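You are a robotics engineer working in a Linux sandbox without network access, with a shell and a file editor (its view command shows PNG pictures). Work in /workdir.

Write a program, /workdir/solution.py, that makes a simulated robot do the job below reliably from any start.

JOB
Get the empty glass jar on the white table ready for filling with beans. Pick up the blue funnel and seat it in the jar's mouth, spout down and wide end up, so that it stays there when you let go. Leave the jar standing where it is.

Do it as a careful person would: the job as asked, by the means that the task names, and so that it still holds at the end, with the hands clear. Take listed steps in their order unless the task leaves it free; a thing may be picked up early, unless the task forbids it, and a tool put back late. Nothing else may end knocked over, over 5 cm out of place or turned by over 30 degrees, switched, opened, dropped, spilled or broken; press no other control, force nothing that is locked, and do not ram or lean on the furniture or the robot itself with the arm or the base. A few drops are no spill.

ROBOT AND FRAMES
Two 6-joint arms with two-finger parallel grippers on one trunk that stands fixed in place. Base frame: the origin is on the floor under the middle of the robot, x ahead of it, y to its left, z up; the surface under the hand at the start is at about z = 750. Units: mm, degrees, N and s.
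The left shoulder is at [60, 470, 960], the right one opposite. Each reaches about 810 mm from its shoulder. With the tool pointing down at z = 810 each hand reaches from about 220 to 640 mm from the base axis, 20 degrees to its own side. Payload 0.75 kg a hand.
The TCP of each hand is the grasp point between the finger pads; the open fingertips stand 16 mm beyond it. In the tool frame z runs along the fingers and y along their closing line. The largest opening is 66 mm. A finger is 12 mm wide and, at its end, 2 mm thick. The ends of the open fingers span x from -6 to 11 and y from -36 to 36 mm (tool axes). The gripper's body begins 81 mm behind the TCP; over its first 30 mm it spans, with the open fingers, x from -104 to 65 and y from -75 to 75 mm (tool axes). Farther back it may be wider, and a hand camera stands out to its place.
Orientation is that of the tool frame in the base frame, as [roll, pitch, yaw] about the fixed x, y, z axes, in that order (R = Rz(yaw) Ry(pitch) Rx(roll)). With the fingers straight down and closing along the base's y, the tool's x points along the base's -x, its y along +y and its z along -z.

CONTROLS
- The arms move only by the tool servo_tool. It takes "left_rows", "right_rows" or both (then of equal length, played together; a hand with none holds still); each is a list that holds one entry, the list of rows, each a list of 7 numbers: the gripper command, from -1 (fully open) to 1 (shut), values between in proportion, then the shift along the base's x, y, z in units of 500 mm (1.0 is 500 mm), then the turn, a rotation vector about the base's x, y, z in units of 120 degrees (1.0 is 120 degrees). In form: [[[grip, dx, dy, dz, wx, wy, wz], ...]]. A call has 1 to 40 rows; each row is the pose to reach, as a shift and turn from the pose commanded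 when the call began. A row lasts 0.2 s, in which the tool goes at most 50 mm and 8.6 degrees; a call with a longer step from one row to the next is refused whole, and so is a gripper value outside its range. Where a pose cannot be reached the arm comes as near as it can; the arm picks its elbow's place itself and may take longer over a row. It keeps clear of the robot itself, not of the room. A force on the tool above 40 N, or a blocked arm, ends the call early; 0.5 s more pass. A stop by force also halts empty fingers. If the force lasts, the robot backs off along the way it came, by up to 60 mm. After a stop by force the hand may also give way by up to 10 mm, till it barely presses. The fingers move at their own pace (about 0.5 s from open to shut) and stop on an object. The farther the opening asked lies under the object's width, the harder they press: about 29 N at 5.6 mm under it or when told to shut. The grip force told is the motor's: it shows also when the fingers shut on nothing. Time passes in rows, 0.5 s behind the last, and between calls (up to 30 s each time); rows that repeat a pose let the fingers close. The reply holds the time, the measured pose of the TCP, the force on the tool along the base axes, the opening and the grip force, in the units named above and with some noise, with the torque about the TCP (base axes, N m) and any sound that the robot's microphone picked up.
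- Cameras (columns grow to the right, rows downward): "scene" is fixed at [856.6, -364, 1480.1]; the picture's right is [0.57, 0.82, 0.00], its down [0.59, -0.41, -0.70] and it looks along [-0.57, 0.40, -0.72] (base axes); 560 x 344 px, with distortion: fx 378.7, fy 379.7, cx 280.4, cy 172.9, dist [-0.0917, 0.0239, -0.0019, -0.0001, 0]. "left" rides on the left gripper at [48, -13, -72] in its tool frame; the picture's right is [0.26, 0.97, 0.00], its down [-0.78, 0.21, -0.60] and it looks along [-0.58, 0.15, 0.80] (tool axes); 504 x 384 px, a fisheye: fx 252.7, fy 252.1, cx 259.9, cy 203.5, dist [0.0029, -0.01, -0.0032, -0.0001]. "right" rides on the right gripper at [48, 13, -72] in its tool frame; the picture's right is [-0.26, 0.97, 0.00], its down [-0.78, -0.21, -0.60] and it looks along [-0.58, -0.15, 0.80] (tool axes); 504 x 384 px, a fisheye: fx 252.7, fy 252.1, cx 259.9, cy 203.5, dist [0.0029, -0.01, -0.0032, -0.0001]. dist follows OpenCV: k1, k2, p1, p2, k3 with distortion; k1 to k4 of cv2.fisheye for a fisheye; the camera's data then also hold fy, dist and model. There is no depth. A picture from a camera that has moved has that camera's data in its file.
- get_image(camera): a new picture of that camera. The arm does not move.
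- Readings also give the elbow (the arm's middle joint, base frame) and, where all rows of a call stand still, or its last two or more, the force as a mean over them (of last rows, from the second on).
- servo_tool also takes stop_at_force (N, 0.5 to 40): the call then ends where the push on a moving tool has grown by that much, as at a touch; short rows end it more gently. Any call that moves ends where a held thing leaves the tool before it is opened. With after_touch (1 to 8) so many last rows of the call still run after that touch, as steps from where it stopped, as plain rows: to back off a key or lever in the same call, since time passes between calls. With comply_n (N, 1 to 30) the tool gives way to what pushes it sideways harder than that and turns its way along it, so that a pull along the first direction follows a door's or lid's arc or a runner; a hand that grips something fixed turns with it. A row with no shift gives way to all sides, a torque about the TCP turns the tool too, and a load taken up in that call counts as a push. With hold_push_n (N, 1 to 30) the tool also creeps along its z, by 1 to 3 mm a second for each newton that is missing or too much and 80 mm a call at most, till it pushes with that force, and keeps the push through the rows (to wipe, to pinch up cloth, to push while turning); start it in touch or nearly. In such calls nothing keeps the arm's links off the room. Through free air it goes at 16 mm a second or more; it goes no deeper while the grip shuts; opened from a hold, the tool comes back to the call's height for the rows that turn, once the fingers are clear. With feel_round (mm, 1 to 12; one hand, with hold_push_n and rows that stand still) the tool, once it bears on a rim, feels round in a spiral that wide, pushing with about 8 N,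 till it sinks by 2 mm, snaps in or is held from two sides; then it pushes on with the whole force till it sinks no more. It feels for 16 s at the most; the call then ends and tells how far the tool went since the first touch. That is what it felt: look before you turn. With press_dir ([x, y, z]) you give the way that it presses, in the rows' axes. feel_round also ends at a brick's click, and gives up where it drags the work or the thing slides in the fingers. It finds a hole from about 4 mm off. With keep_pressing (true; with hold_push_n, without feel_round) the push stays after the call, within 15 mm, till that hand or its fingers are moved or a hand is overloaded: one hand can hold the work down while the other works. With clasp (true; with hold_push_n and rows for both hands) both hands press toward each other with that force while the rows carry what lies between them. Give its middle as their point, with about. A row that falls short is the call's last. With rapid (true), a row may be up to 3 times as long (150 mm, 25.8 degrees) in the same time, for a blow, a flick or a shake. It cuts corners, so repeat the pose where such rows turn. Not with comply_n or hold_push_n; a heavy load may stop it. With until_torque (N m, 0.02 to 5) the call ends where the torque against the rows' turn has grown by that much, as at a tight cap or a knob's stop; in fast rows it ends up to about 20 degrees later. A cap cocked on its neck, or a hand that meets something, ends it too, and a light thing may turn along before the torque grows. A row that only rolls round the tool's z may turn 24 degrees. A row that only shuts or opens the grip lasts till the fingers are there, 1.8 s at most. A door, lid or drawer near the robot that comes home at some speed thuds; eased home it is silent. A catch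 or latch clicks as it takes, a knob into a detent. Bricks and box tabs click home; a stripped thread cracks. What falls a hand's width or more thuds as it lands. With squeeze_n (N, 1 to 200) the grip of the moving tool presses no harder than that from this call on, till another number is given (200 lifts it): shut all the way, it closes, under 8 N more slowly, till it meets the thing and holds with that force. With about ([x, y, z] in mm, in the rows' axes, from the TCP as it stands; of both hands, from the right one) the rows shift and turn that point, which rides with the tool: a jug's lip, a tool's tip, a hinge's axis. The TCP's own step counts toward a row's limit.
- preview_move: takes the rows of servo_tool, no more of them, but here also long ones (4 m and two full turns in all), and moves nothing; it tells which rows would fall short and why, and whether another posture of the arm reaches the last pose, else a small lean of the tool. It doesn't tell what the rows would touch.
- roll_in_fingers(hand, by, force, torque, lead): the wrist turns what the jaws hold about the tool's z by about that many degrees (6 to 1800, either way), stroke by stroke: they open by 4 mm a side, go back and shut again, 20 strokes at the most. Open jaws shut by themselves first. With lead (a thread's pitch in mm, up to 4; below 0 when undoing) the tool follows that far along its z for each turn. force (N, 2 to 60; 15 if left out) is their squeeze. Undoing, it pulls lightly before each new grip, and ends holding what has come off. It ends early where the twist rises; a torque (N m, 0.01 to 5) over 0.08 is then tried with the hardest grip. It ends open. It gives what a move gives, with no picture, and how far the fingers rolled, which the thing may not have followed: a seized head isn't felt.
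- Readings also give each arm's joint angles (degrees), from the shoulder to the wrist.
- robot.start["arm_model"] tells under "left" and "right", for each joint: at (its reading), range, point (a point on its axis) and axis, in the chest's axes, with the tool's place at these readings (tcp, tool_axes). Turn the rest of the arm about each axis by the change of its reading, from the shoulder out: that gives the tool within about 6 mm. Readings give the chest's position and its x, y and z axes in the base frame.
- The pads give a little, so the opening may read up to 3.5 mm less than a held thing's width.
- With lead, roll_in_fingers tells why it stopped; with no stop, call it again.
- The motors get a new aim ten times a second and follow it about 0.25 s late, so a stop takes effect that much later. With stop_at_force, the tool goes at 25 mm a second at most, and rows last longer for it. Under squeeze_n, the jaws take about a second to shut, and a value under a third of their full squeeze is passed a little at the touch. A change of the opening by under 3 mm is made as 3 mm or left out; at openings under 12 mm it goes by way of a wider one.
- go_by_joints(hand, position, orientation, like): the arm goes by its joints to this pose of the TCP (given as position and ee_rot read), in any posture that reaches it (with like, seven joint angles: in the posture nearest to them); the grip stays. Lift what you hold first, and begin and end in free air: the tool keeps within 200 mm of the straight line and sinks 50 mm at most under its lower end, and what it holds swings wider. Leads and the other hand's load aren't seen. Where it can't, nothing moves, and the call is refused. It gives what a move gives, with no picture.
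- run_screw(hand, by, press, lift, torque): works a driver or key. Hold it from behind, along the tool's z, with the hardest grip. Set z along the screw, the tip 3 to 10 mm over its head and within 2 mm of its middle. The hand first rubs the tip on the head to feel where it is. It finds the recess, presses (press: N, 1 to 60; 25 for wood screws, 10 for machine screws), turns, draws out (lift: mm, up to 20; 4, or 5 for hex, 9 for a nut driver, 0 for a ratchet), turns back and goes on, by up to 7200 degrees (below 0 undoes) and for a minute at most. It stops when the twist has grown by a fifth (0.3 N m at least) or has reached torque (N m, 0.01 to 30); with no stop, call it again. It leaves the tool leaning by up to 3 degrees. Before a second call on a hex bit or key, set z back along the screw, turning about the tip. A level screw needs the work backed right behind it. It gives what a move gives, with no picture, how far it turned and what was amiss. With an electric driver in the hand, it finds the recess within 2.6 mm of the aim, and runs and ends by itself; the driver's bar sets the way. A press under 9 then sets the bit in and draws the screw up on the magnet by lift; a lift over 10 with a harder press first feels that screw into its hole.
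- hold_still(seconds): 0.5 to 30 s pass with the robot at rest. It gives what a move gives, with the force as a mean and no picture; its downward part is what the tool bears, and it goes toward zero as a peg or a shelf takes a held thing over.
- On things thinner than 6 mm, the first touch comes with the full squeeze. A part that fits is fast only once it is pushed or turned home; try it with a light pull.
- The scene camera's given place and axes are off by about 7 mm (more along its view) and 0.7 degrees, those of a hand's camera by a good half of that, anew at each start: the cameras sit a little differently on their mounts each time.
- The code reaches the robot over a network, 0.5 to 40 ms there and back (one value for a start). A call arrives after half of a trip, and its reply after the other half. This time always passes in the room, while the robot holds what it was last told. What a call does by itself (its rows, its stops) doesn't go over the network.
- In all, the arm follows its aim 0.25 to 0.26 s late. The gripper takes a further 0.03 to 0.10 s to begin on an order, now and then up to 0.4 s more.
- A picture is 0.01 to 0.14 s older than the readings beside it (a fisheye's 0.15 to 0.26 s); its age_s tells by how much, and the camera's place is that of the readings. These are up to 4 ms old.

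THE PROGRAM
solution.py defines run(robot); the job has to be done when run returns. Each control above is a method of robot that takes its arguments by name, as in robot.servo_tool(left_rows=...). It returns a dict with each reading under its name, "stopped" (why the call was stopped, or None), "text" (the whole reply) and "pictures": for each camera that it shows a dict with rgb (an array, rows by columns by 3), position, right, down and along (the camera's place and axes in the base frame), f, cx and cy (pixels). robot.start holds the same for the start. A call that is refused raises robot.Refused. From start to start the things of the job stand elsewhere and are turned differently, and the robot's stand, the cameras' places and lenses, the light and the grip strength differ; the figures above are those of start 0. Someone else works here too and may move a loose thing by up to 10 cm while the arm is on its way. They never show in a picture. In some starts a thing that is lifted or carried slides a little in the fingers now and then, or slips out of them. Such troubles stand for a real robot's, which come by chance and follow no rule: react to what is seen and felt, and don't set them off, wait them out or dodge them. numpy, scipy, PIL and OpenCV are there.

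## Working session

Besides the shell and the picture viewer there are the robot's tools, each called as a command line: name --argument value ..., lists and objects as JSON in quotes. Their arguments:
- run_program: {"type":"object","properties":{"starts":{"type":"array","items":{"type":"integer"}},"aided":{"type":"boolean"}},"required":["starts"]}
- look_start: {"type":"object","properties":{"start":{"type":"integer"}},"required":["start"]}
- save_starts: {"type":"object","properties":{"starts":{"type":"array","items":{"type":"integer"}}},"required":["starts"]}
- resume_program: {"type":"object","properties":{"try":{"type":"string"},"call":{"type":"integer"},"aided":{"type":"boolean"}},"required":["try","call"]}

Start 0 reads:
t: 0.0
left_position: [270.8, 104.7, 1091.4]
left_ee_rot: [179.4, -0.4, 180.0]
left_wrist_force: [-0.5, -0.5, 0.2]
left_ft_torque: [0.01, -0.03, 0.03]
left_grip_width: 66.1
left_grasp_force: 0.0
left_joint angles: [60.0, 13.7, 0.0, 65.9, 0.1, 101.1, 60.0]
left_elbow: [125.0, 358.1, 1236.9]
right_position: [316.8, -157.7, 1048.0]
right_ee_rot: [-179.5, -0.5, -179.9]
right_wrist_force: [0.0, 0.0, 0.1]
right_ft_torque: [-0.03, -0.01, 0.0]
right_grip_width: 66.1
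right_grasp_force: 0.1
right_joint angles: [50.5, 9.2, 0.0, 80.6, 0.1, 91.0, 50.4]
right_elbow: [128.1, -386.9, 1247.0]
chest position: [-0.1, -0.0, 959.9]
chest axes: [[1.0, -0.0002, 0.0], [0.0002, 1.0, 0.0], [0.0, 0.0, 1.0]]
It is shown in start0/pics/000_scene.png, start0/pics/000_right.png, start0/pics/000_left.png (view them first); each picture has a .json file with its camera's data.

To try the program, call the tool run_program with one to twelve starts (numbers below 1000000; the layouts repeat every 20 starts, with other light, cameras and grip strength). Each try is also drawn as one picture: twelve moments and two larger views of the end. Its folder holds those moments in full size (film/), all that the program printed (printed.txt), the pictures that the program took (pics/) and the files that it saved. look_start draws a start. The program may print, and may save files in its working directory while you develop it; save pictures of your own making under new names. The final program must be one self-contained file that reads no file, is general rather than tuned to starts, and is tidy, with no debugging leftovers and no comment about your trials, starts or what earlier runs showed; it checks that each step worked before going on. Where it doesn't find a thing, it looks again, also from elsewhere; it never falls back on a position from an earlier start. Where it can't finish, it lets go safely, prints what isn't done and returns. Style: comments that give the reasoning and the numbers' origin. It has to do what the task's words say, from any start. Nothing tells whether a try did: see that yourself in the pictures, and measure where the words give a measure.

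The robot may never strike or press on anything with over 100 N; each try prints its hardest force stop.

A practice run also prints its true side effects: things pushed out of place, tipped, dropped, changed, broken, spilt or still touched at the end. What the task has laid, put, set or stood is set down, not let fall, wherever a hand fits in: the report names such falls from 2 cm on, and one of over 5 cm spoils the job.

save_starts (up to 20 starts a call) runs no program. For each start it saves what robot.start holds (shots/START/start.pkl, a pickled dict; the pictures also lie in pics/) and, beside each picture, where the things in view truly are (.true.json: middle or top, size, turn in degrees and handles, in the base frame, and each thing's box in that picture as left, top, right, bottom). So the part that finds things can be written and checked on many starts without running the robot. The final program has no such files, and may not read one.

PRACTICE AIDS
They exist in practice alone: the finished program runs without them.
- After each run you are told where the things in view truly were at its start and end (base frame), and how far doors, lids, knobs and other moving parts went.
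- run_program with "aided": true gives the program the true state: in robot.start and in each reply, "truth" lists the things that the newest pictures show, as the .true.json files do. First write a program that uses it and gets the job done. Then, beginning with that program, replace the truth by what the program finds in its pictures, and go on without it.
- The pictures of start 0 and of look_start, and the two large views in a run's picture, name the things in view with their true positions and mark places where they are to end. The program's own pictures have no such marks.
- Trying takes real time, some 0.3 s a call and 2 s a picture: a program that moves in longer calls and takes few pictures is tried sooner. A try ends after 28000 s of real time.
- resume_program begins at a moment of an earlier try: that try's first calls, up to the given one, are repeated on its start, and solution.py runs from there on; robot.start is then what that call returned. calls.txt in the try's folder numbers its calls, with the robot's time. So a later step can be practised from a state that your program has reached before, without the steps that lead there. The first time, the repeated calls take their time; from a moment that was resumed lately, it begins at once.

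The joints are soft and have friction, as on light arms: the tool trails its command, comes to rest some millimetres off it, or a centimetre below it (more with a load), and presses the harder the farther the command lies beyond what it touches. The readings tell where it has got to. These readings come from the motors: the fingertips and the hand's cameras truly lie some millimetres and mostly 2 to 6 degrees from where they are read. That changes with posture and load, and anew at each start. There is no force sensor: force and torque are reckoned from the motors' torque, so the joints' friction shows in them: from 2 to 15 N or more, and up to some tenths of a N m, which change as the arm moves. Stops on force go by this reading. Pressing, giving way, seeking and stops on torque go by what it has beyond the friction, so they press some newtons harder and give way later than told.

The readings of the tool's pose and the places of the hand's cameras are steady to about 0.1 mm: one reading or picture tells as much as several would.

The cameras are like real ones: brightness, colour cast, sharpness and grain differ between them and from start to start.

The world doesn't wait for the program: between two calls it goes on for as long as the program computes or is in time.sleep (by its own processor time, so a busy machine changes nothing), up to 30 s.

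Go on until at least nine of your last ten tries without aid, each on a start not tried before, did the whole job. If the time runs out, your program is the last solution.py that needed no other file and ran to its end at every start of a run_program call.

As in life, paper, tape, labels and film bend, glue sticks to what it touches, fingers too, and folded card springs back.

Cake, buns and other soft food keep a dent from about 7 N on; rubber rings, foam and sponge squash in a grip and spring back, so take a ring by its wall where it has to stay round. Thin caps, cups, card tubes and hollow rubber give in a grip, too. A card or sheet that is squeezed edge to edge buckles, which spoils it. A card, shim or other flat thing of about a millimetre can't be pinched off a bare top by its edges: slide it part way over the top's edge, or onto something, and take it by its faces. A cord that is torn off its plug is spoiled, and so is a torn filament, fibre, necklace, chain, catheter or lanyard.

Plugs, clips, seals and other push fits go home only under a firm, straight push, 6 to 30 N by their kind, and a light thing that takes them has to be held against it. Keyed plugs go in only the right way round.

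```bash
cd /workdir; ls -laR . | head -50; cat start0/pics/*.json; nproc; free -g; python3 -c "import cv2, numpy, scipy; print(cv2.__version__, numpy.__version__, scipy.__version__)"; python3 --version
```

```text
.:
total 16
drwxr-xr-x  4 agent agent 4096 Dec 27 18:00 .
drwxr-xr-x 22 root  root  4096 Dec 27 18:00 ..
drwxr-xr-x  2 agent agent 4096 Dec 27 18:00 pics
drwxr-xr-x  3 agent agent 4096 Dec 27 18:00 start0

./pics:
total 8
drwxr-xr-x 2 agent agent 4096 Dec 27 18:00 .
drwxr-xr-x 4 agent agent 4096 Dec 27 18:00 ..

./start0:
total 12
drwxr-xr-x 3 agent agent 4096 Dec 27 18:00 .
drwxr-xr-x 4 agent agent 4096 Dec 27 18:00 ..
drwxr-xr-x 2 agent agent 4096 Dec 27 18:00 pics

./start0/pics:
total 724
drwxr-xr-x 2 agent agent   4096 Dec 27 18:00 .
drwxr-xr-x 3 agent agent   4096 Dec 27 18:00 ..
-rw-r--r-- 1 agent agent    270 Jan  1  1970 000_left.json
-rw-r--r-- 1 agent agent 204619 Jan  1  1970 000_left.png
-rw-r--r-- 1 agent agent    274 Jan  1  1970 000_right.json
-rw-r--r-- 1 agent agent 271800 Jan  1  1970 000_right.png
-rw-r--r-- 1 agent agent    275 Jan  1  1970 000_scene.json
-rw-r--r-- 1 agent agent 239780 Jan  1  1970 000_scene.png
{"position": [222.3, 90.5, 1163.9], "right": [-0.2559, 0.9666, 0.0118], "down": [0.778, 0.1987, 0.5961], "along": [0.5739, 0.1617, -0.8029], "f": 252.7, "cx": 259.9, "cy": 203.5, "fy": 252.1, "dist": [0.0029, -0.01, -0.0032, -0.0001], "model": "fisheye", "age_s": 0.189}{"position": [267.9, -145.6, 1120.0], "right": [0.2547, 0.967, -0.0098], "down": [0.7798, -0.1993, 0.5935], "along": [0.5719, -0.1589, -0.8047], "f": 252.7, "cx": 259.9, "cy": 203.5, "fy": 252.1, "dist": [0.0029, -0.01, -0.0032, -0.0001], "model": "fisheye", "age_s": 0.236}{"position": [856.6, -364.0, 1480.1], "right": [0.5734, 0.8193, 0.0], "down": [0.5866, -0.4106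, -0.6981], "along": [-0.5719, 0.4003, -0.716], "f": 378.7, "cx": 280.4, "cy": 172.9, "fy": 379.7, "dist": [-0.0917, 0.0239, -0.0019, -0.0001, 0], "model": "radial", "age_s": 0.093}2
               total        used        free      shared  buff/cache   available
Mem:               3           0           3           0           0           3
Swap:              0           0           0
4.12.0 2.3.5 1.16.1
Python 3.13.15
```

View /workdir/start0/pics/000_scene.png

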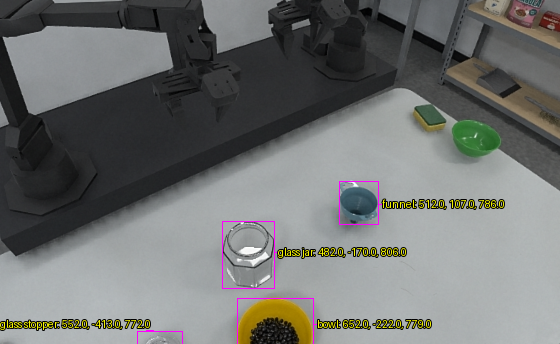

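View /workdir/start0/pics/000_right.png

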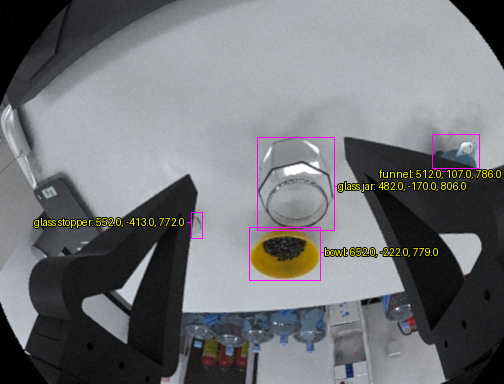

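View /workdir/start0/pics/000_left.png

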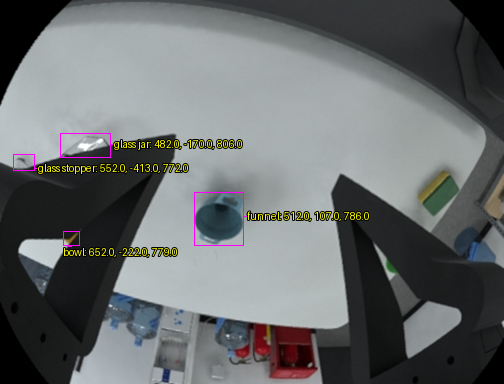

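save_starts --starts '[0,1,2,3,4,5,6,7,8,9,10,11,12,13,14,15,16,17,18,19]'

```text
shots/0: start.pkl, pics/000_scene.true.json, pics/000_right.true.json, pics/000_left.true.json
shots/1: start.pkl, pics/000_scene.true.json, pics/000_right.true.json, pics/000_left.true.json
shots/2: start.pkl, pics/000_scene.true.json, pics/000_right.true.json, pics/000_left.true.json
shots/3: start.pkl, pics/000_scene.true.json, pics/000_right.true.json, pics/000_left.true.json
shots/4: start.pkl, pics/000_scene.true.json, pics/000_right.true.json, pics/000_left.true.json
shots/5: start.pkl, pics/000_scene.true.json, pics/000_right.true.json, pics/000_left.true.json
shots/6: start.pkl, pics/000_scene.true.json, pics/000_right.true.json, pics/000_left.true.json
shots/7: start.pkl, pics/000_scene.true.json, pics/000_right.true.json, pics/000_left.true.json
shots/8: start.pkl, pics/000_scene.true.json, pics/000_right.true.json, pics/000_left.true.json
shots/9: start.pkl, pics/000_scene.true.json, pics/000_right.true.json, pics/000_left.true.json
shots/10: start.pkl, pics/000_scene.true.json, pics/000_right.true.json, pics/000_left.true.json
shots/11: start.pkl, pics/000_scene.true.json, pics/000_right.true.json, pics/000_left.true.json
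shots/12: start.pkl, pics/000_scene.true.json, pics/000_right.true.json, pics/000_left.true.json
shots/13: start.pkl, pics/000_scene.true.json, pics/000_right.true.json, pics/000_left.true.json
shots/14: start.pkl, pics/000_scene.true.json, pics/000_right.true.json, pics/000_left.true.json
shots/15: start.pkl, pics/000_scene.true.json, pics/000_right.true.json, pics/000_left.true.json
shots/16: start.pkl, pics/000_scene.true.json, pics/000_right.true.json, pics/000_left.true.json
shots/17: start.pkl, pics/000_scene.true.json, pics/000_right.true.json, pics/000_left.true.json
shots/18: start.pkl, pics/000_scene.true.json, pics/000_right.true.json, pics/000_left.true.json
shots/19: start.pkl, pics/000_scene.true.json, pics/000_right.true.json, pics/000_left.true.json
```

```bash
cd /workdir; ls shots/0 shots/0/pics; cat shots/0/pics/000_scene.true.json; echo; python3 -c "
import pickle
d=pickle.load(open('shots/0/start.pkl','rb'))
for k,v in d.items():
    if k=='pictures':
        for c,p in v.items():
            print(c,{a:(b.shape if a=='rgb' else b) for a,b in p.items()})
    else: print(k,':',v)
"
```

```text
shots/0:
pics
start.pkl

shots/0/pics:
000_left.json
000_left.png
000_left.true.json
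000_right.json
000_right.png
000_right.true.json
000_scene.json
000_scene.png
000_scene.true.json
{"time_s": 0.0, "things": [{"name": "funnel", "centre": [512.0, 107.0, 786.0], "size": [121.0, 87.0, 72.0], "yaw": -13.0, "tilt": 0, "foot_top_z": [750.0, 822.0], "box": [339, 181, 378, 224]}, {"name": "glass jar", "centre": [482.0, -170.0, 806.0], "size": [110.0, 110.0, 112.0], "yaw": 25.0, "tilt": 0, "foot_top_z": [750.0, 862.0], "box": [222, 221, 274, 288]}, {"name": "bowl", "centre": [652.0, -222.0, 779.0], "size": [136.0, 136.0, 58.0], "yaw": -90.0, "tilt": 0, "foot_top_z": [750.0, 808.0], "box": [237, 298, 313, 353]}, {"name": "glass stopper", "centre": [552.0, -413.0, 772.0], "size": [83.0, 83.0, 44.0], "yaw": -90.0, "tilt": 0, "foot_top_z": [750.0, 794.0], "box": [137, 331, 182, 352]}]}
stopped : None
text : t: 0.0
left_position: [270.8, 104.7, 1091.4]
left_ee_rot: [179.4, -0.4, 180.0]
left_wrist_force: [-0.5, -0.5, 0.2]
left_ft_torque: [0.01, -0.03, 0.03]
left_grip_width: 66.1
left_grasp_force: 0.0
left_joint angles: [60.0, 13.7, 0.0, 65.9, 0.1, 101.1, 60.0]
left_elbow: [125.0, 358.1, 1236.9]
right_position: [316.8, -157.7, 1048.0]
right_ee_rot: [-179.5, -0.5, -179.9]
right_wrist_force: [0.0, 0.0, 0.1]
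right_ft_torque: [-0.03, -0.01, 0.0]
right_grip_width: 66.1
right_grasp_force: 0.1
right_joint angles: [50.5, 9.2, 0.0, 80.6, 0.1, 91.0, 50.4]
right_elbow: [128.1, -386.9, 1247.0]
chest position: [-0.1, -0.0, 959.9]
chest axes: [[1.0, -0.0002, 0.0], [0.0002, 1.0, 0.0], [0.0, 0.0, 1.0]]
t : 0.0
left_position : [270.8, 104.7, 1091.4]
left_ee_rot : [179.4, -0.4, 180.0]
left_wrist_force : [-0.5, -0.5, 0.2]
left_ft_torque : [0.01, -0.03, 0.03]
left_grip_width : 66.1
left_grasp_force : 0.0
left_joint angles : [60.0, 13.7, 0.0, 65.9, 0.1, 101.1, 60.0]
left_elbow : [125.0, 358.1, 1236.9]
right_position : [316.8, -157.7, 1048.0]
right_ee_rot : [-179.5, -0.5, -179.9]
right_wrist_force : [0.0, 0.0, 0.1]
right_ft_torque : [-0.03, -0.01, 0.0]
right_grip_width : 66.1
right_grasp_force : 0.1
right_joint angles : [50.5, 9.2, 0.0, 80.6, 0.1, 91.0, 50.4]
right_elbow : [128.1, -386.9, 1247.0]
chest position : [-0.1, -0.0, 959.9]
chest axes : [[1.0, -0.0002, 0.0], [0.0002, 1.0, 0.0], [0.0, 0.0, 1.0]]
scene {'position': array([ 856.6, -364. , 1480.1]), 'right': array([0.5734, 0.8193, 0.    ]), 'down': array([ 0.5866, -0.4106, -0.6981]), 'along': array([-0.5719,  0.4003, -0.716 ]), 'f': 378.7, 'cx': 280.4, 'cy': 172.9, 'fy': 379.7, 'dist': array([-0.0917,  0.0239, -0.0019, -0.0001,  0.    ]), 'model': 'radial', 'age_s': 0.093, 'rgb': (344, 560, 3)}
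right {'position': array([ 267.9, -145.6, 1120. ]), 'right': array([ 0.2547,  0.967 , -0.0098]), 'down': array([ 0.7798, -0.1993,  0.5935]), 'along': array([ 0.5719, -0.1589, -0.8047]), 'f': 252.7, 'cx': 259.9, 'cy': 203.5, 'fy': 252.1, 'dist': array([ 0.0029, -0.01  , -0.0032, -0.0001]), 'model': 'fisheye', 'age_s': 0.236, 'rgb': (384, 504, 3)}
left {'position': array([ 222.3,   90.5, 1163.9]), 'right': array([-0.2559,  0.9666,  0.0118]), 'down': array([0.778 , 0.1987, 0.5961]), 'along': array([ 0.5739,  0.1617, -0.8029]), 'f': 252.7, 'cx': 259.9, 'cy': 203.5, 'fy': 252.1, 'dist': array([ 0.0029, -0.01  , -0.0032, -0.0001]), 'model': 'fisheye', 'age_s': 0.189, 'rgb': (384, 504, 3)}
arm_model : {'left': {'at': [60.01, 13.72, 0.0, 65.9, 0.06, 101.08, 59.96], 'range': [[-175.0, 175.0], [-104.0, 70.0], [0.0, 0.0], [2.0, 178.0], [-175.0, 175.0], [-105.0, 126.0], [-175.0, 175.0]], 'point': [[60.0, 470.0, -48.0], [60.0, 470.0, 0.0], [60.0, 470.0, 0.0], [124.5, 358.3, 277.3], [222.8, 187.9, 313.3], [272.0, 102.7, 331.4], [271.3, 103.7, 226.6]], 'axis': [[0.0, 0.0, -1.0], [0.8661, 0.4999, 0.0], [0.0, 0.0, 0.0], [0.8661, 0.4999, 0.0], [-0.4917, 0.8519, -0.1802], [0.8662, 0.4997, -0.001], [0.007, -0.0101, 0.9999]], 'slides': [False, False, False, False, False, False, False], 'tcp': [270.7, 104.7, 131.6], 'tool_axes': [[-1.0, 0.0002, 0.0062], [0.0002, 1.0, 0.0101], [-0.0062, 0.0101, -0.9999]]}, 'right': {'at': [50.54, 9.24, 0.0, 80.55, 0.07, 90.97, 50.42], 'range': [[-175.0, 175.0], [-104.0, 70.0], [0.0, 0.0], [2.0, 178.0], [-175.0, 175.0], [-105.0, 126.0], [-175.0, 175.0]], 'point': [[60.0, -470.0, -48.1], [60.0, -470.0, 0.0], [60.0, -470.0, 0.0], [128.0, -387.4, 286.5], [255.1, -233.0, 287.3], [318.7, -155.8, 287.6], [317.7, -156.8, 182.9]], 'axis': [[0.0, 0.0, 1.0], [-0.772, 0.6356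, 0.0], [0.0, 0.0, 0.0], [-0.772, 0.6356, 0.0], [0.6356, 0.772, 0.0036], [-0.772, 0.6356, 0.0012], [-0.0094, -0.0095, -0.9999]], 'slides': [False, False, False, False, False, False, False], 'tcp': [316.9, -157.7, 87.9], 'tool_axes': [[-1.0, -0.0013, 0.0087], [-0.0013, 1.0, -0.0095], [-0.0086, -0.0095, -0.9999]]}}
```

```bash
cd /workdir; mkdir -p v; python3 -c "
import cv2,numpy as np
for part in range(2):
  for cam in ['scene']:
    ims=[cv2.imread(f'shots/{i}/pics/000_{cam}.png') for i in range(part*10,part*10+10)]
    print([i.shape for i in ims])
    ims=[cv2.resize(i,(560,344)) for i in ims]
    for n,i in enumerate(ims): cv2.putText(i,str(n+part*10),(5,25),0,0.8,(0,0,255),2)
    ims+= [np.zeros_like(ims[0])]*2
    cv2.imwrite(f'v/{cam}{part}.png',np.vstack([np.hstack(ims[r*3:r*3+3]) for r in range(4)]))
"
```

```text
[(344, 560, 3), (344, 560, 3), (344, 560, 3), (344, 560, 3), (344, 560, 3), (344, 560, 3), (344, 560, 3), (344, 560, 3), (344, 560, 3), (344, 560, 3)]
[(344, 560, 3), (344, 560, 3), (344, 560, 3), (344, 560, 3), (344, 560, 3), (344, 560, 3), (344, 560, 3), (344, 560, 3), (344, 560, 3), (344, 560, 3)]
```

View /workdir/v/scene0.png

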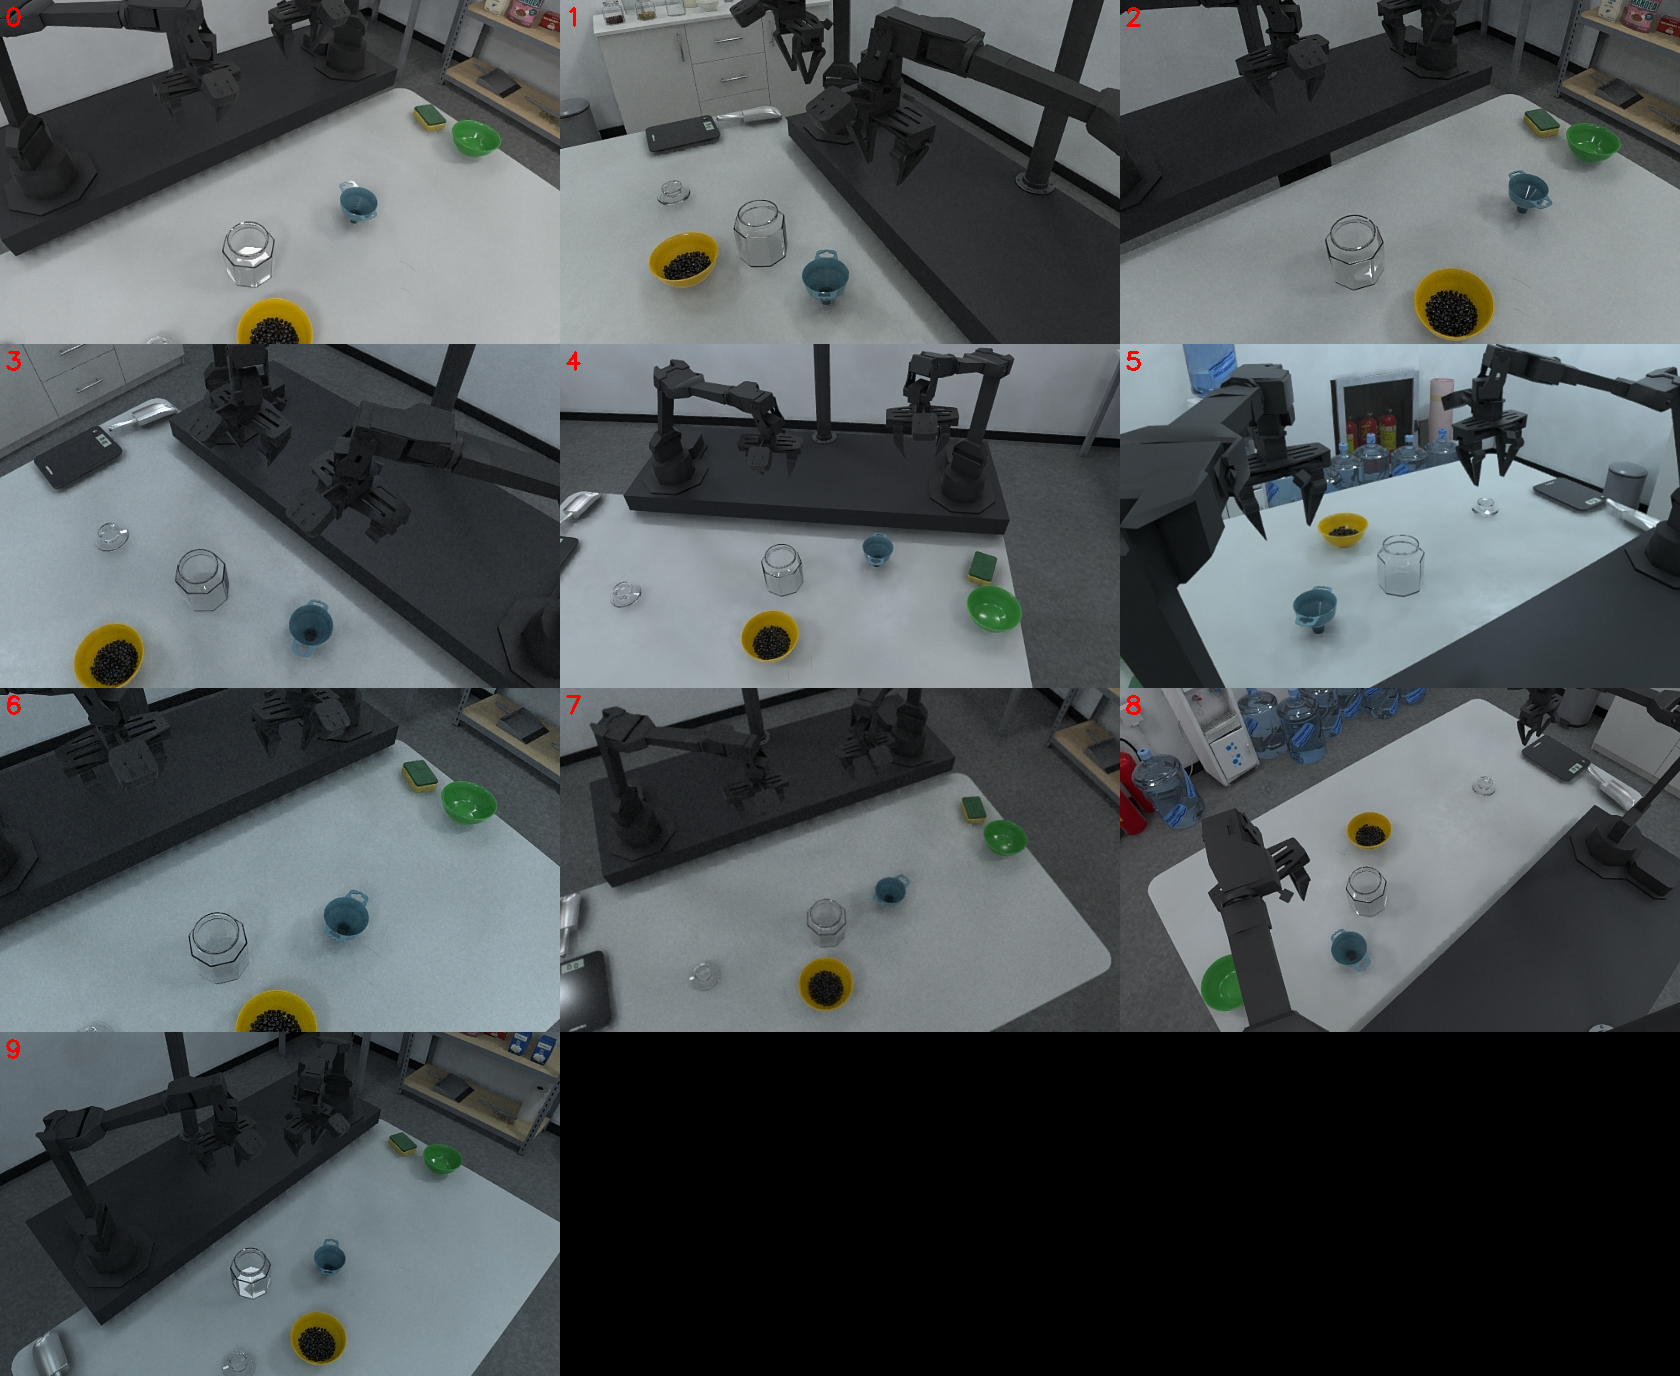

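View /workdir/v/scene1.png

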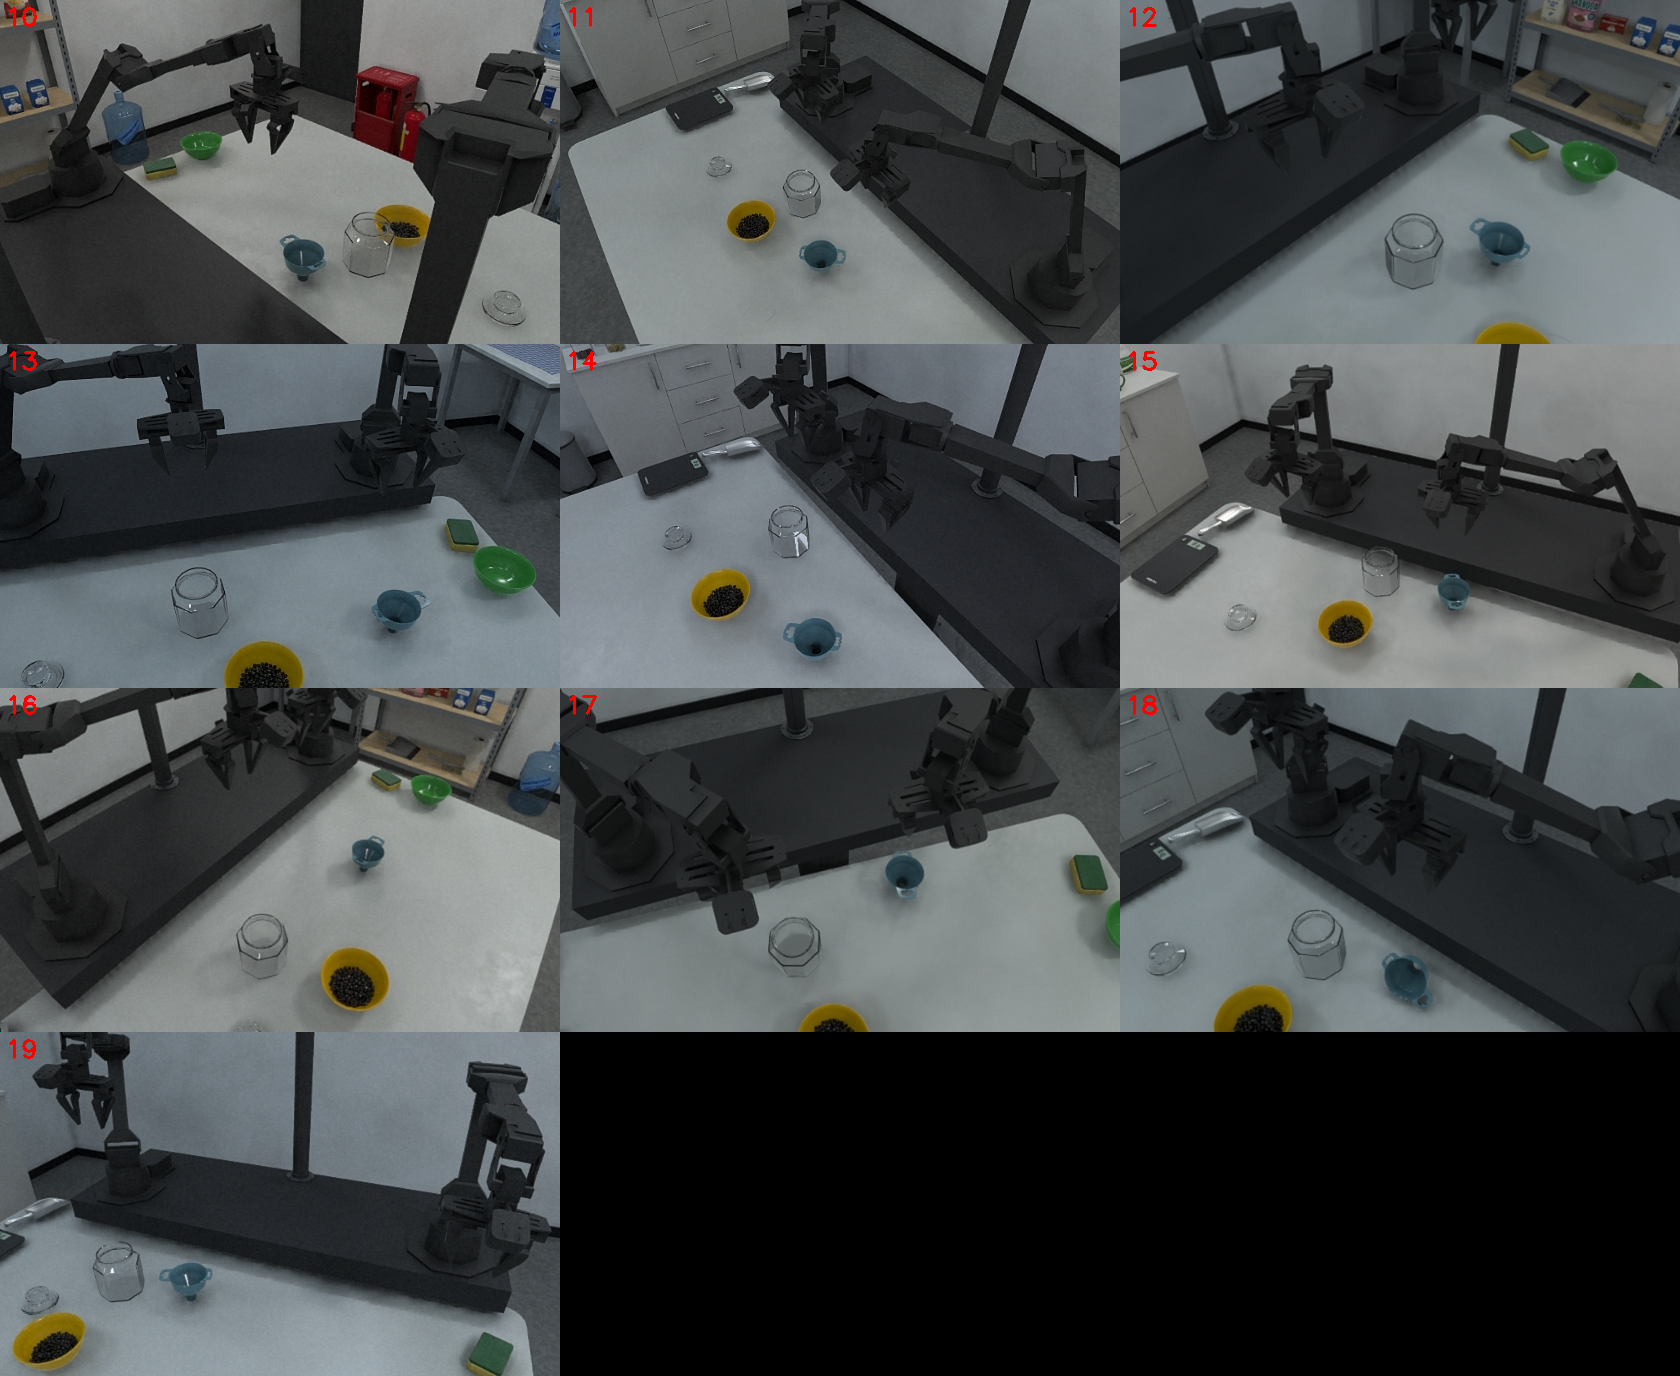

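```bash
cd /workdir; python3 -c "
import json,pickle
for i in range(20):
    T={}
    for c in ['scene','left','right']:
        for t in json.load(open(f'shots/{i}/pics/000_{c}.true.json'))['things']: T.setdefault(t['name'],t)
    d=pickle.load(open(f'shots/{i}/start.pkl','rb'))
    print(i,d['left_position'],d['right_position'],d['pictures']['scene']['position'])
    for n,t in T.items(): print('    ',n,t['centre'],t['size'],t['yaw'],t['tilt'],t['foot_top_z'],{k:v for k,v in t.items() if k not in ('name','centre','size','yaw','tilt','foot_top_z','box')})
"
```

```text
0 [270.8, 104.7, 1091.4] [316.8, -157.7, 1048.0] [ 856.6 -364.  1480.1]
     funnel [512.0, 107.0, 786.0] [121.0, 87.0, 72.0] -13.0 0 [750.0, 822.0] {}
     glass jar [482.0, -170.0, 806.0] [110.0, 110.0, 112.0] 25.0 0 [750.0, 862.0] {}
     bowl [652.0, -222.0, 779.0] [136.0, 136.0, 58.0] -90.0 0 [750.0, 808.0] {}
     glass stopper [552.0, -413.0, 772.0] [83.0, 83.0, 44.0] -90.0 0 [750.0, 794.0] {}
1 [282.1, 69.6, 1074.5] [282.3, -214.2, 1131.0] [ 559.8  482.6 1409.6]
     funnel [345.0, 0.0, 786.0] [121.0, 87.0, 72.0] 61.0 0 [750.0, 822.0] {}
     glass jar [410.0, -179.0, 806.0] [110.0, 110.0, 112.0] -139.0 0 [750.0, 862.0] {}
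2 [314.5, 163.4, 1075.2] [334.6, -116.3, 1047.6] [ 952.6 -349.  1436.1]
     funnel [604.0, 269.0, 786.0] [121.0, 87.0, 72.0] 165.0 0 [750.0, 822.0] {}
     glass jar [508.0, -117.0, 806.0] [110.0, 110.0, 112.0] -85.0 0 [750.0, 862.0] {}
3 [272.1, 100.2, 1080.1] [264.6, -118.1, 1083.1] [ 619.1  304.2 1603.9]
     funnel [347.0, 102.0, 786.0] [121.0, 87.0, 72.0] -156.0 0 [750.0, 822.0] {}
     glass jar [425.0, -140.0, 806.0] [110.0, 110.0, 112.0] 68.0 0 [750.0, 862.0] {}
4 [309.2, 282.4, 1151.6] [284.9, -51.4, 1046.9] [1124.7  191.7 1702.5]
     funnel [314.0, 214.0, 786.0] [121.0, 87.0, 72.0] 175.0 0 [750.0, 822.0] {}
     glass jar [399.0, -41.0, 806.0] [110.0, 110.0, 112.0] 48.0 0 [750.0, 862.0] {}
     bowl [602.0, -32.0, 779.0] [136.0, 136.0, 58.0] -90.0 0 [750.0, 808.0] {}Traceback (most recent call last):
  File "<string>", line 9, in <module>
    for n,t in T.items(): print('    ',n,t['centre'],t['size'],t['yaw'],t['tilt'],t['foot_top_z'],{k:v for k,v in t.items() if k not in ('name','centre','size','yaw','tilt','foot_top_z','box')})
                                                     ~^^^^^^^^
KeyError: 'size'
```

```bash
cd /workdir; python3 -c "
import json,pickle
for i in range(20):
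    T={}
    for c in ['scene','left','right']:
        for t in json.load(open(f'shots/{i}/pics/000_{c}.true.json'))['things']: T.setdefault(t['name'],t)
    d=pickle.load(open(f'shots/{i}/start.pkl','rb'))
    print(i,d['left_position'],d['right_position'],d['pictures']['scene']['position'],d['pictures']['scene']['f'],d['chest position'], d['arm_model']['left']['point'][1])
    for n,t in T.items(): print('    ',n,[v for k,v in t.items() if k not in ('name','box')])
"
```

```text
0 [270.8, 104.7, 1091.4] [316.8, -157.7, 1048.0] [ 856.6 -364.  1480.1] 378.7 [-0.1, -0.0, 959.9] [60.0, 470.0, 0.0]
     funnel [[512.0, 107.0, 786.0], [121.0, 87.0, 72.0], -13.0, 0, [750.0, 822.0]]
     glass jar [[482.0, -170.0, 806.0], [110.0, 110.0, 112.0], 25.0, 0, [750.0, 862.0]]
     bowl [[652.0, -222.0, 779.0], [136.0, 136.0, 58.0], -90.0, 0, [750.0, 808.0]]
     glass stopper [[552.0, -413.0, 772.0], [83.0, 83.0, 44.0], -90.0, 0, [750.0, 794.0]]
1 [282.1, 69.6, 1074.5] [282.3, -214.2, 1131.0] [ 559.8  482.6 1409.6] 421.7 [0.1, -0.1, 960.0] [60.0, 470.0, 0.0]
     funnel [[345.0, 0.0, 786.0], [121.0, 87.0, 72.0], 61.0, 0, [750.0, 822.0]]
     glass jar [[410.0, -179.0, 806.0], [110.0, 110.0, 112.0], -139.0, 0, [750.0, 862.0]]
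2 [314.5, 163.4, 1075.2] [334.6, -116.3, 1047.6] [ 952.6 -349.  1436.1] 410.8 [-0.1, -0.1, 959.9] [60.0, 470.0, 0.0]
     funnel [[604.0, 269.0, 786.0], [121.0, 87.0, 72.0], 165.0, 0, [750.0, 822.0]]
     glass jar [[508.0, -117.0, 806.0], [110.0, 110.0, 112.0], -85.0, 0, [750.0, 862.0]]
3 [272.1, 100.2, 1080.1] [264.6, -118.1, 1083.1] [ 619.1  304.2 1603.9] 421.7 [0.0, 0.3, 960.1] [60.0, 470.0, 0.0]
     funnel [[347.0, 102.0, 786.0], [121.0, 87.0, 72.0], -156.0, 0, [750.0, 822.0]]
     glass jar [[425.0, -140.0, 806.0], [110.0, 110.0, 112.0], 68.0, 0, [750.0, 862.0]]
4 [309.2, 282.4, 1151.6] [284.9, -51.4, 1046.9] [1124.7  191.7 1702.5] 421.7 [-0.1, -0.1, 960.0] [60.0, 470.0, 0.0]
     funnel [[314.0, 214.0, 786.0], [121.0, 87.0, 72.0], 175.0, 0, [750.0, 822.0]]
     glass jar [[399.0, -41.0, 806.0], [110.0, 110.0, 112.0], 48.0, 0, [750.0, 862.0]]
     bowl [[602.0, -32.0, 779.0], [136.0, 136.0, 58.0], -90.0, 0, [750.0, 808.0]]
     sponge [[315.0, 516.0, 766.0], [[368.0, 529.0, 753.0], [283.0, 560.0, 753.0], [263.0, 503.0, 753.0], [347.0, 473.0, 767.0]], 782.0]
5 [325.9, 311.0, 1070.2] [283.0, -63.4, 1074.7] [-213.6  466.9 1358.5] 421.2 [0.1, -0.1, 960.0] [60.0, 470.0, 0.0]
     funnel [[422.0, 243.0, 786.0], [121.0, 87.0, 72.0], -44.0, 0, [750.0, 822.0]]
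     glass jar [[456.0, 10.0, 806.0], [110.0, 110.0, 112.0], -29.0, 0, [750.0, 862.0]]
     sponge [[415.0, 566.0, 766.0], [[468.0, 579.0, 753.0], [383.0, 610.0, 753.0], [363.0, 553.0, 753.0], [447.0, 523.0, 767.0]], 782.0]
6 [333.8, 119.2, 1048.1] [315.8, -161.2, 1087.4] [ 838.5 -254.4 1528.2] 421.7 [-0.1, 0.0, 960.0] [60.0, 470.0, 0.0]
     funnel [[563.0, 96.0, 786.0], [121.0, 87.0, 72.0], -66.0, 0, [750.0, 822.0]]
     glass jar [[478.0, -139.0, 806.0], [110.0, 110.0, 112.0], -177.0, 0, [750.0, 862.0]]
     glass stopper [[502.0, -413.0, 772.0], [83.0, 83.0, 44.0], -90.0, 0, [750.0, 794.0]]
7 [312.8, 166.0, 1048.6] [326.4, -137.0, 1048.1] [1042.3 -251.1 1841.7] 421.7 [-0.3, -0.1, 960.1] [60.0, 470.0, 0.0]
     funnel [[551.0, 139.0, 786.0], [121.0, 87.0, 72.0], -74.0, 0, [750.0, 822.0]]
     glass jar [[561.0, -65.0, 806.0], [110.0, 110.0, 112.0], 91.0, 0, [750.0, 862.0]]
8 [367.3, 333.5, 1119.5] [396.4, -471.1, 1037.2] [  13.2  378.8 1668.5] 368.2 [-0.1, -0.0, 959.9] [60.0, 470.0, 0.0]
     funnel [[339.0, 252.0, 786.0], [121.0, 87.0, 72.0], -1.0, 0, [750.0, 822.0]]
     jar [[443.0, 112.0, 756.0], [70.0, 70.0], 60.0]
     glass stopper [[502.0, -463.0, 772.0], [83.0, 83.0, 44.0], -90.0, 0, [750.0, 794.0]]
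     sponge [[315.0, 516.0, 766.0], [[368.0, 529.0, 753.0], [283.0, 560.0, 753.0], [263.0, 503.0, 753.0], [347.0, 473.0, 767.0]], 782.0]
     bowl [[475.0, 515.0, 779.0], [136.0, 136.0, 58.0], -90.0, 0, [750.0, 808.0]]
     glass jar [[443.0, 112.0, 806.0], [110.0, 110.0, 112.0], 60.0, 0, [750.0, 862.0]]
     kitchen scale [[419.0, -796.0, 759.0], [170.0, 220.0, 18.0], -92.0, 0, [750.0, 768.0]]
9 [286.2, 48.4, 1046.1] [277.8, -220.3, 1142.1] [ 835.4 -613.6 1767.3] 421.7 [0.2, -0.1, 960.0] [60.0, 470.0, 0.0]
     funnel [[471.0, -45.0, 786.0], [121.0, 87.0, 72.0], -54.0, 0, [750.0, 822.0]]
     jar [[347.0, -227.0, 756.0], [70.0, 70.0], 6.0]
     glass jar [[347.0, -227.0, 806.0], [110.0, 110.0, 112.0], 6.0, 0, [750.0, 862.0]]
10 [290.1, 3.1, 1046.6] [434.4, -378.4, 1048.5] [-200.8 -557.7 1411.4] 421.7 [0.2, 0.1, 960.2] [60.0, 470.0, 0.0]
     funnel [[301.0, -101.0, 786.0], [121.0, 87.0, 72.0], -98.0, 0, [750.0, 822.0]]
     glass stopper [[502.0, -463.0, 772.0], [83.0, 83.0, 44.0], -90.0, 0, [750.0, 794.0]]
     glass jar [[437.0, -174.0, 806.0], [110.0, 110.0, 112.0], -95.0, 0, [750.0, 862.0]]
     bowl [[562.0, -185.0, 779.0], [136.0, 136.0, 58.0], -90.0, 0, [750.0, 808.0]]
11 [338.9, 104.1, 1046.8] [313.9, -163.7, 1101.4] [ 761.9  521.9 1774. ] 421.7 [-0.1, 0.0, 960.0] [60.0, 470.0, 0.0]
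     funnel [[445.0, 36.0, 786.0], [121.0, 87.0, 72.0], -45.0, 0, [750.0, 822.0]]
     jar [[363.0, -179.0, 756.0], [70.0, 70.0], 146.0]
     glass jar [[363.0, -179.0, 806.0], [110.0, 110.0, 112.0], 146.0, 0, [750.0, 862.0]]
     bowl [[532.0, -185.0, 779.0], [136.0, 136.0, 58.0], -90.0, 0, [750.0, 808.0]]
12 [302.8, 289.2, 1127.6] [282.6, -65.3, 1047.3] [ 713.7 -336.2 1430.4] 411.3 [0.0, 0.0, 960.1] [60.0, 470.0, 0.0]
     funnel [[502.0, 185.0, 786.0], [121.0, 87.0, 72.0], 1.0, 0, [750.0, 822.0]]
     glass jar [[391.0, 62.0, 806.0], [110.0, 110.0, 112.0], -96.0, 0, [750.0, 862.0]]
13 [438.9, 327.8, 1048.8] [286.8, -42.4, 1046.6] [ 999.7  -29.5 1467.2] 421.7 [0.0, -0.0, 959.8] [60.0, 470.0, 0.0]
     funnel [[528.0, 327.0, 786.0], [121.0, 87.0, 72.0], -82.0, 0, [750.0, 822.0]]
     jar [[411.0, -55.0, 756.0], [70.0, 70.0], -63.0]
     glass jar [[411.0, -55.0, 806.0], [110.0, 110.0, 112.0], -63.0, 0, [750.0, 862.0]]
     bowl [[475.0, 615.0, 779.0], [136.0, 136.0, 58.0], -90.0, 0, [750.0, 808.0]]
     sponge [[315.0, 616.0, 766.0], [[368.0, 629.0, 753.0], [283.0, 660.0, 753.0], [263.0, 603.0, 753.0], [347.0, 573.0, 767.0]], 782.0]
14 [284.6, 56.9, 1047.2] [314.7, -163.3, 1112.2] [ 607.7  417.4 1488.9] 355.6 [0.0, -0.1, 960.1] [60.0, 470.0, 0.0]
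     funnel [[455.0, 88.0, 786.0], [121.0, 87.0, 72.0], 132.0, 0, [750.0, 822.0]]
     jar [[339.0, -217.0, 756.0], [70.0, 70.0], -53.0]
     glass jar [[339.0, -217.0, 806.0], [110.0, 110.0, 112.0], -53.0, 0, [750.0, 862.0]]
     bowl [[569.0, -135.0, 779.0], [136.0, 136.0, 58.0], -90.0, 0, [750.0, 808.0]]
15 [289.7, 14.6, 1046.4] [391.0, -327.3, 1095.3] [1011.7  217.9 1645.7] 421.7 [0.0, -0.1, 959.9] [60.0, 470.0, 0.0]
     funnel [[275.0, 33.0, 786.0], [121.0, 87.0, 72.0], -154.0, 0, [750.0, 822.0]]
     glass jar [[273.0, -184.0, 806.0], [110.0, 110.0, 112.0], -126.0, 0, [750.0, 862.0]]
     bowl [[470.0, -185.0, 779.0], [136.0, 136.0, 58.0], -90.0, 0, [750.0, 808.0]]
     glass stopper [[552.0, -463.0, 772.0], [83.0, 83.0, 44.0], -90.0, 0, [750.0, 794.0]]
16 [272.5, 99.0, 1096.8] [259.4, -129.9, 1101.0] [ 680.9 -560.1 1479.5] 357.9 [0.0, -0.2, 960.0] [60.0, 470.0, 0.0]
     funnel [[455.0, 133.0, 786.0], [121.0, 87.0, 72.0], -91.0, 0, [750.0, 822.0]]
     glass jar [[407.0, -256.0, 806.0], [110.0, 110.0, 112.0], -61.0, 0, [750.0, 862.0]]
17 [335.0, 115.6, 1047.1] [364.2, -205.9, 1048.9] [ 677.7 -150.2 1620.2] 408.5 [0.2, 0.0, 959.9] [60.0, 470.0, 0.0]
     funnel [[302.0, 118.0, 786.0], [121.0, 87.0, 72.0], 164.0, 0, [750.0, 822.0]]
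     jar [[386.0, -156.0, 756.0], [70.0, 70.0], -130.0]
     glass jar [[386.0, -156.0, 806.0], [110.0, 110.0, 112.0], -130.0, 0, [750.0, 862.0]]
     bowl [[586.0, -135.0, 779.0], [136.0, 136.0, 58.0], -90.0, 0, [750.0, 808.0]]
     glass stopper [[602.0, -413.0, 772.0], [83.0, 83.0, 44.0], -90.0, 0, [750.0, 794.0]]
18 [288.4, 28.5, 1075.7] [276.0, -222.4, 1157.6] [ 635.2  291.  1497.1] 421.7 [0.2, 0.0, 960.1] [60.0, 470.0, 0.0]
     funnel [[255.0, 14.0, 777.0], [121.0, 87.0, 72.0], -94.0, 61, [699.0, 854.0]]
     jar [[336.0, -168.0, 756.0], [70.0, 70.0], 145.0]
     glass jar [[336.0, -168.0, 806.0], [110.0, 110.0, 112.0], 145.0, 0, [750.0, 862.0]]
     bowl [[522.0, -135.0, 779.0], [136.0, 136.0, 58.0], -90.0, 0, [750.0, 808.0]]
19 [395.8, 470.5, 1036.4] [271.5, -363.8, 1135.2] [ 989.2  345.8 1437.8] 421.7 [-0.1, 0.2, 959.8] [60.0, 470.0, 0.0]
     funnel [[347.0, -103.0, 786.0], [121.0, 87.0, 72.0], 112.0, 0, [750.0, 822.0]]
     bowl [[475.0, 565.0, 779.0], [136.0, 136.0, 58.0], -90.0, 0, [750.0, 808.0]]
     sponge [[315.0, 566.0, 766.0], [[368.0, 579.0, 753.0], [283.0, 610.0, 753.0], [263.0, 553.0, 753.0], [347.0, 523.0, 767.0]], 782.0]
     glass jar [[377.0, -273.0, 806.0], [110.0, 110.0, 112.0], -129.0, 0, [750.0, 862.0]]
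     glass stopper [[502.0, -413.0, 772.0], [83.0, 83.0, 44.0], -90.0, 0, [750.0, 794.0]]
```

```bash
cd /workdir; python3 -c "
import cv2,numpy as np,json
tiles=[]
for i in range(20):
    im=cv2.imread(f'shots/{i}/pics/000_scene.png')
    for t in json.load(open(f'shots/{i}/pics/000_scene.true.json'))['things']:
        if t['name']=='funnel':
            l,tp,r,b=t['box']; cx,cy=(l+r)//2,(tp+b)//2
            c=cv2.getRectSubPix(im,(70,70),(cx,cy))
            c=cv2.resize(c,(280,280),interpolation=cv2.INTER_CUBIC)
            c=cv2.convertScaleAbs(c,alpha=1.4)
            cv2.putText(c,str(i),(5,25),0,0.8,(0,0,255),2)
            tiles.append(c)
cv2.imwrite('v/f.png',np.vstack([np.hstack(tiles[r*5:r*5+5]) for r in range(4)]))
"
```

```text
(no output)
```

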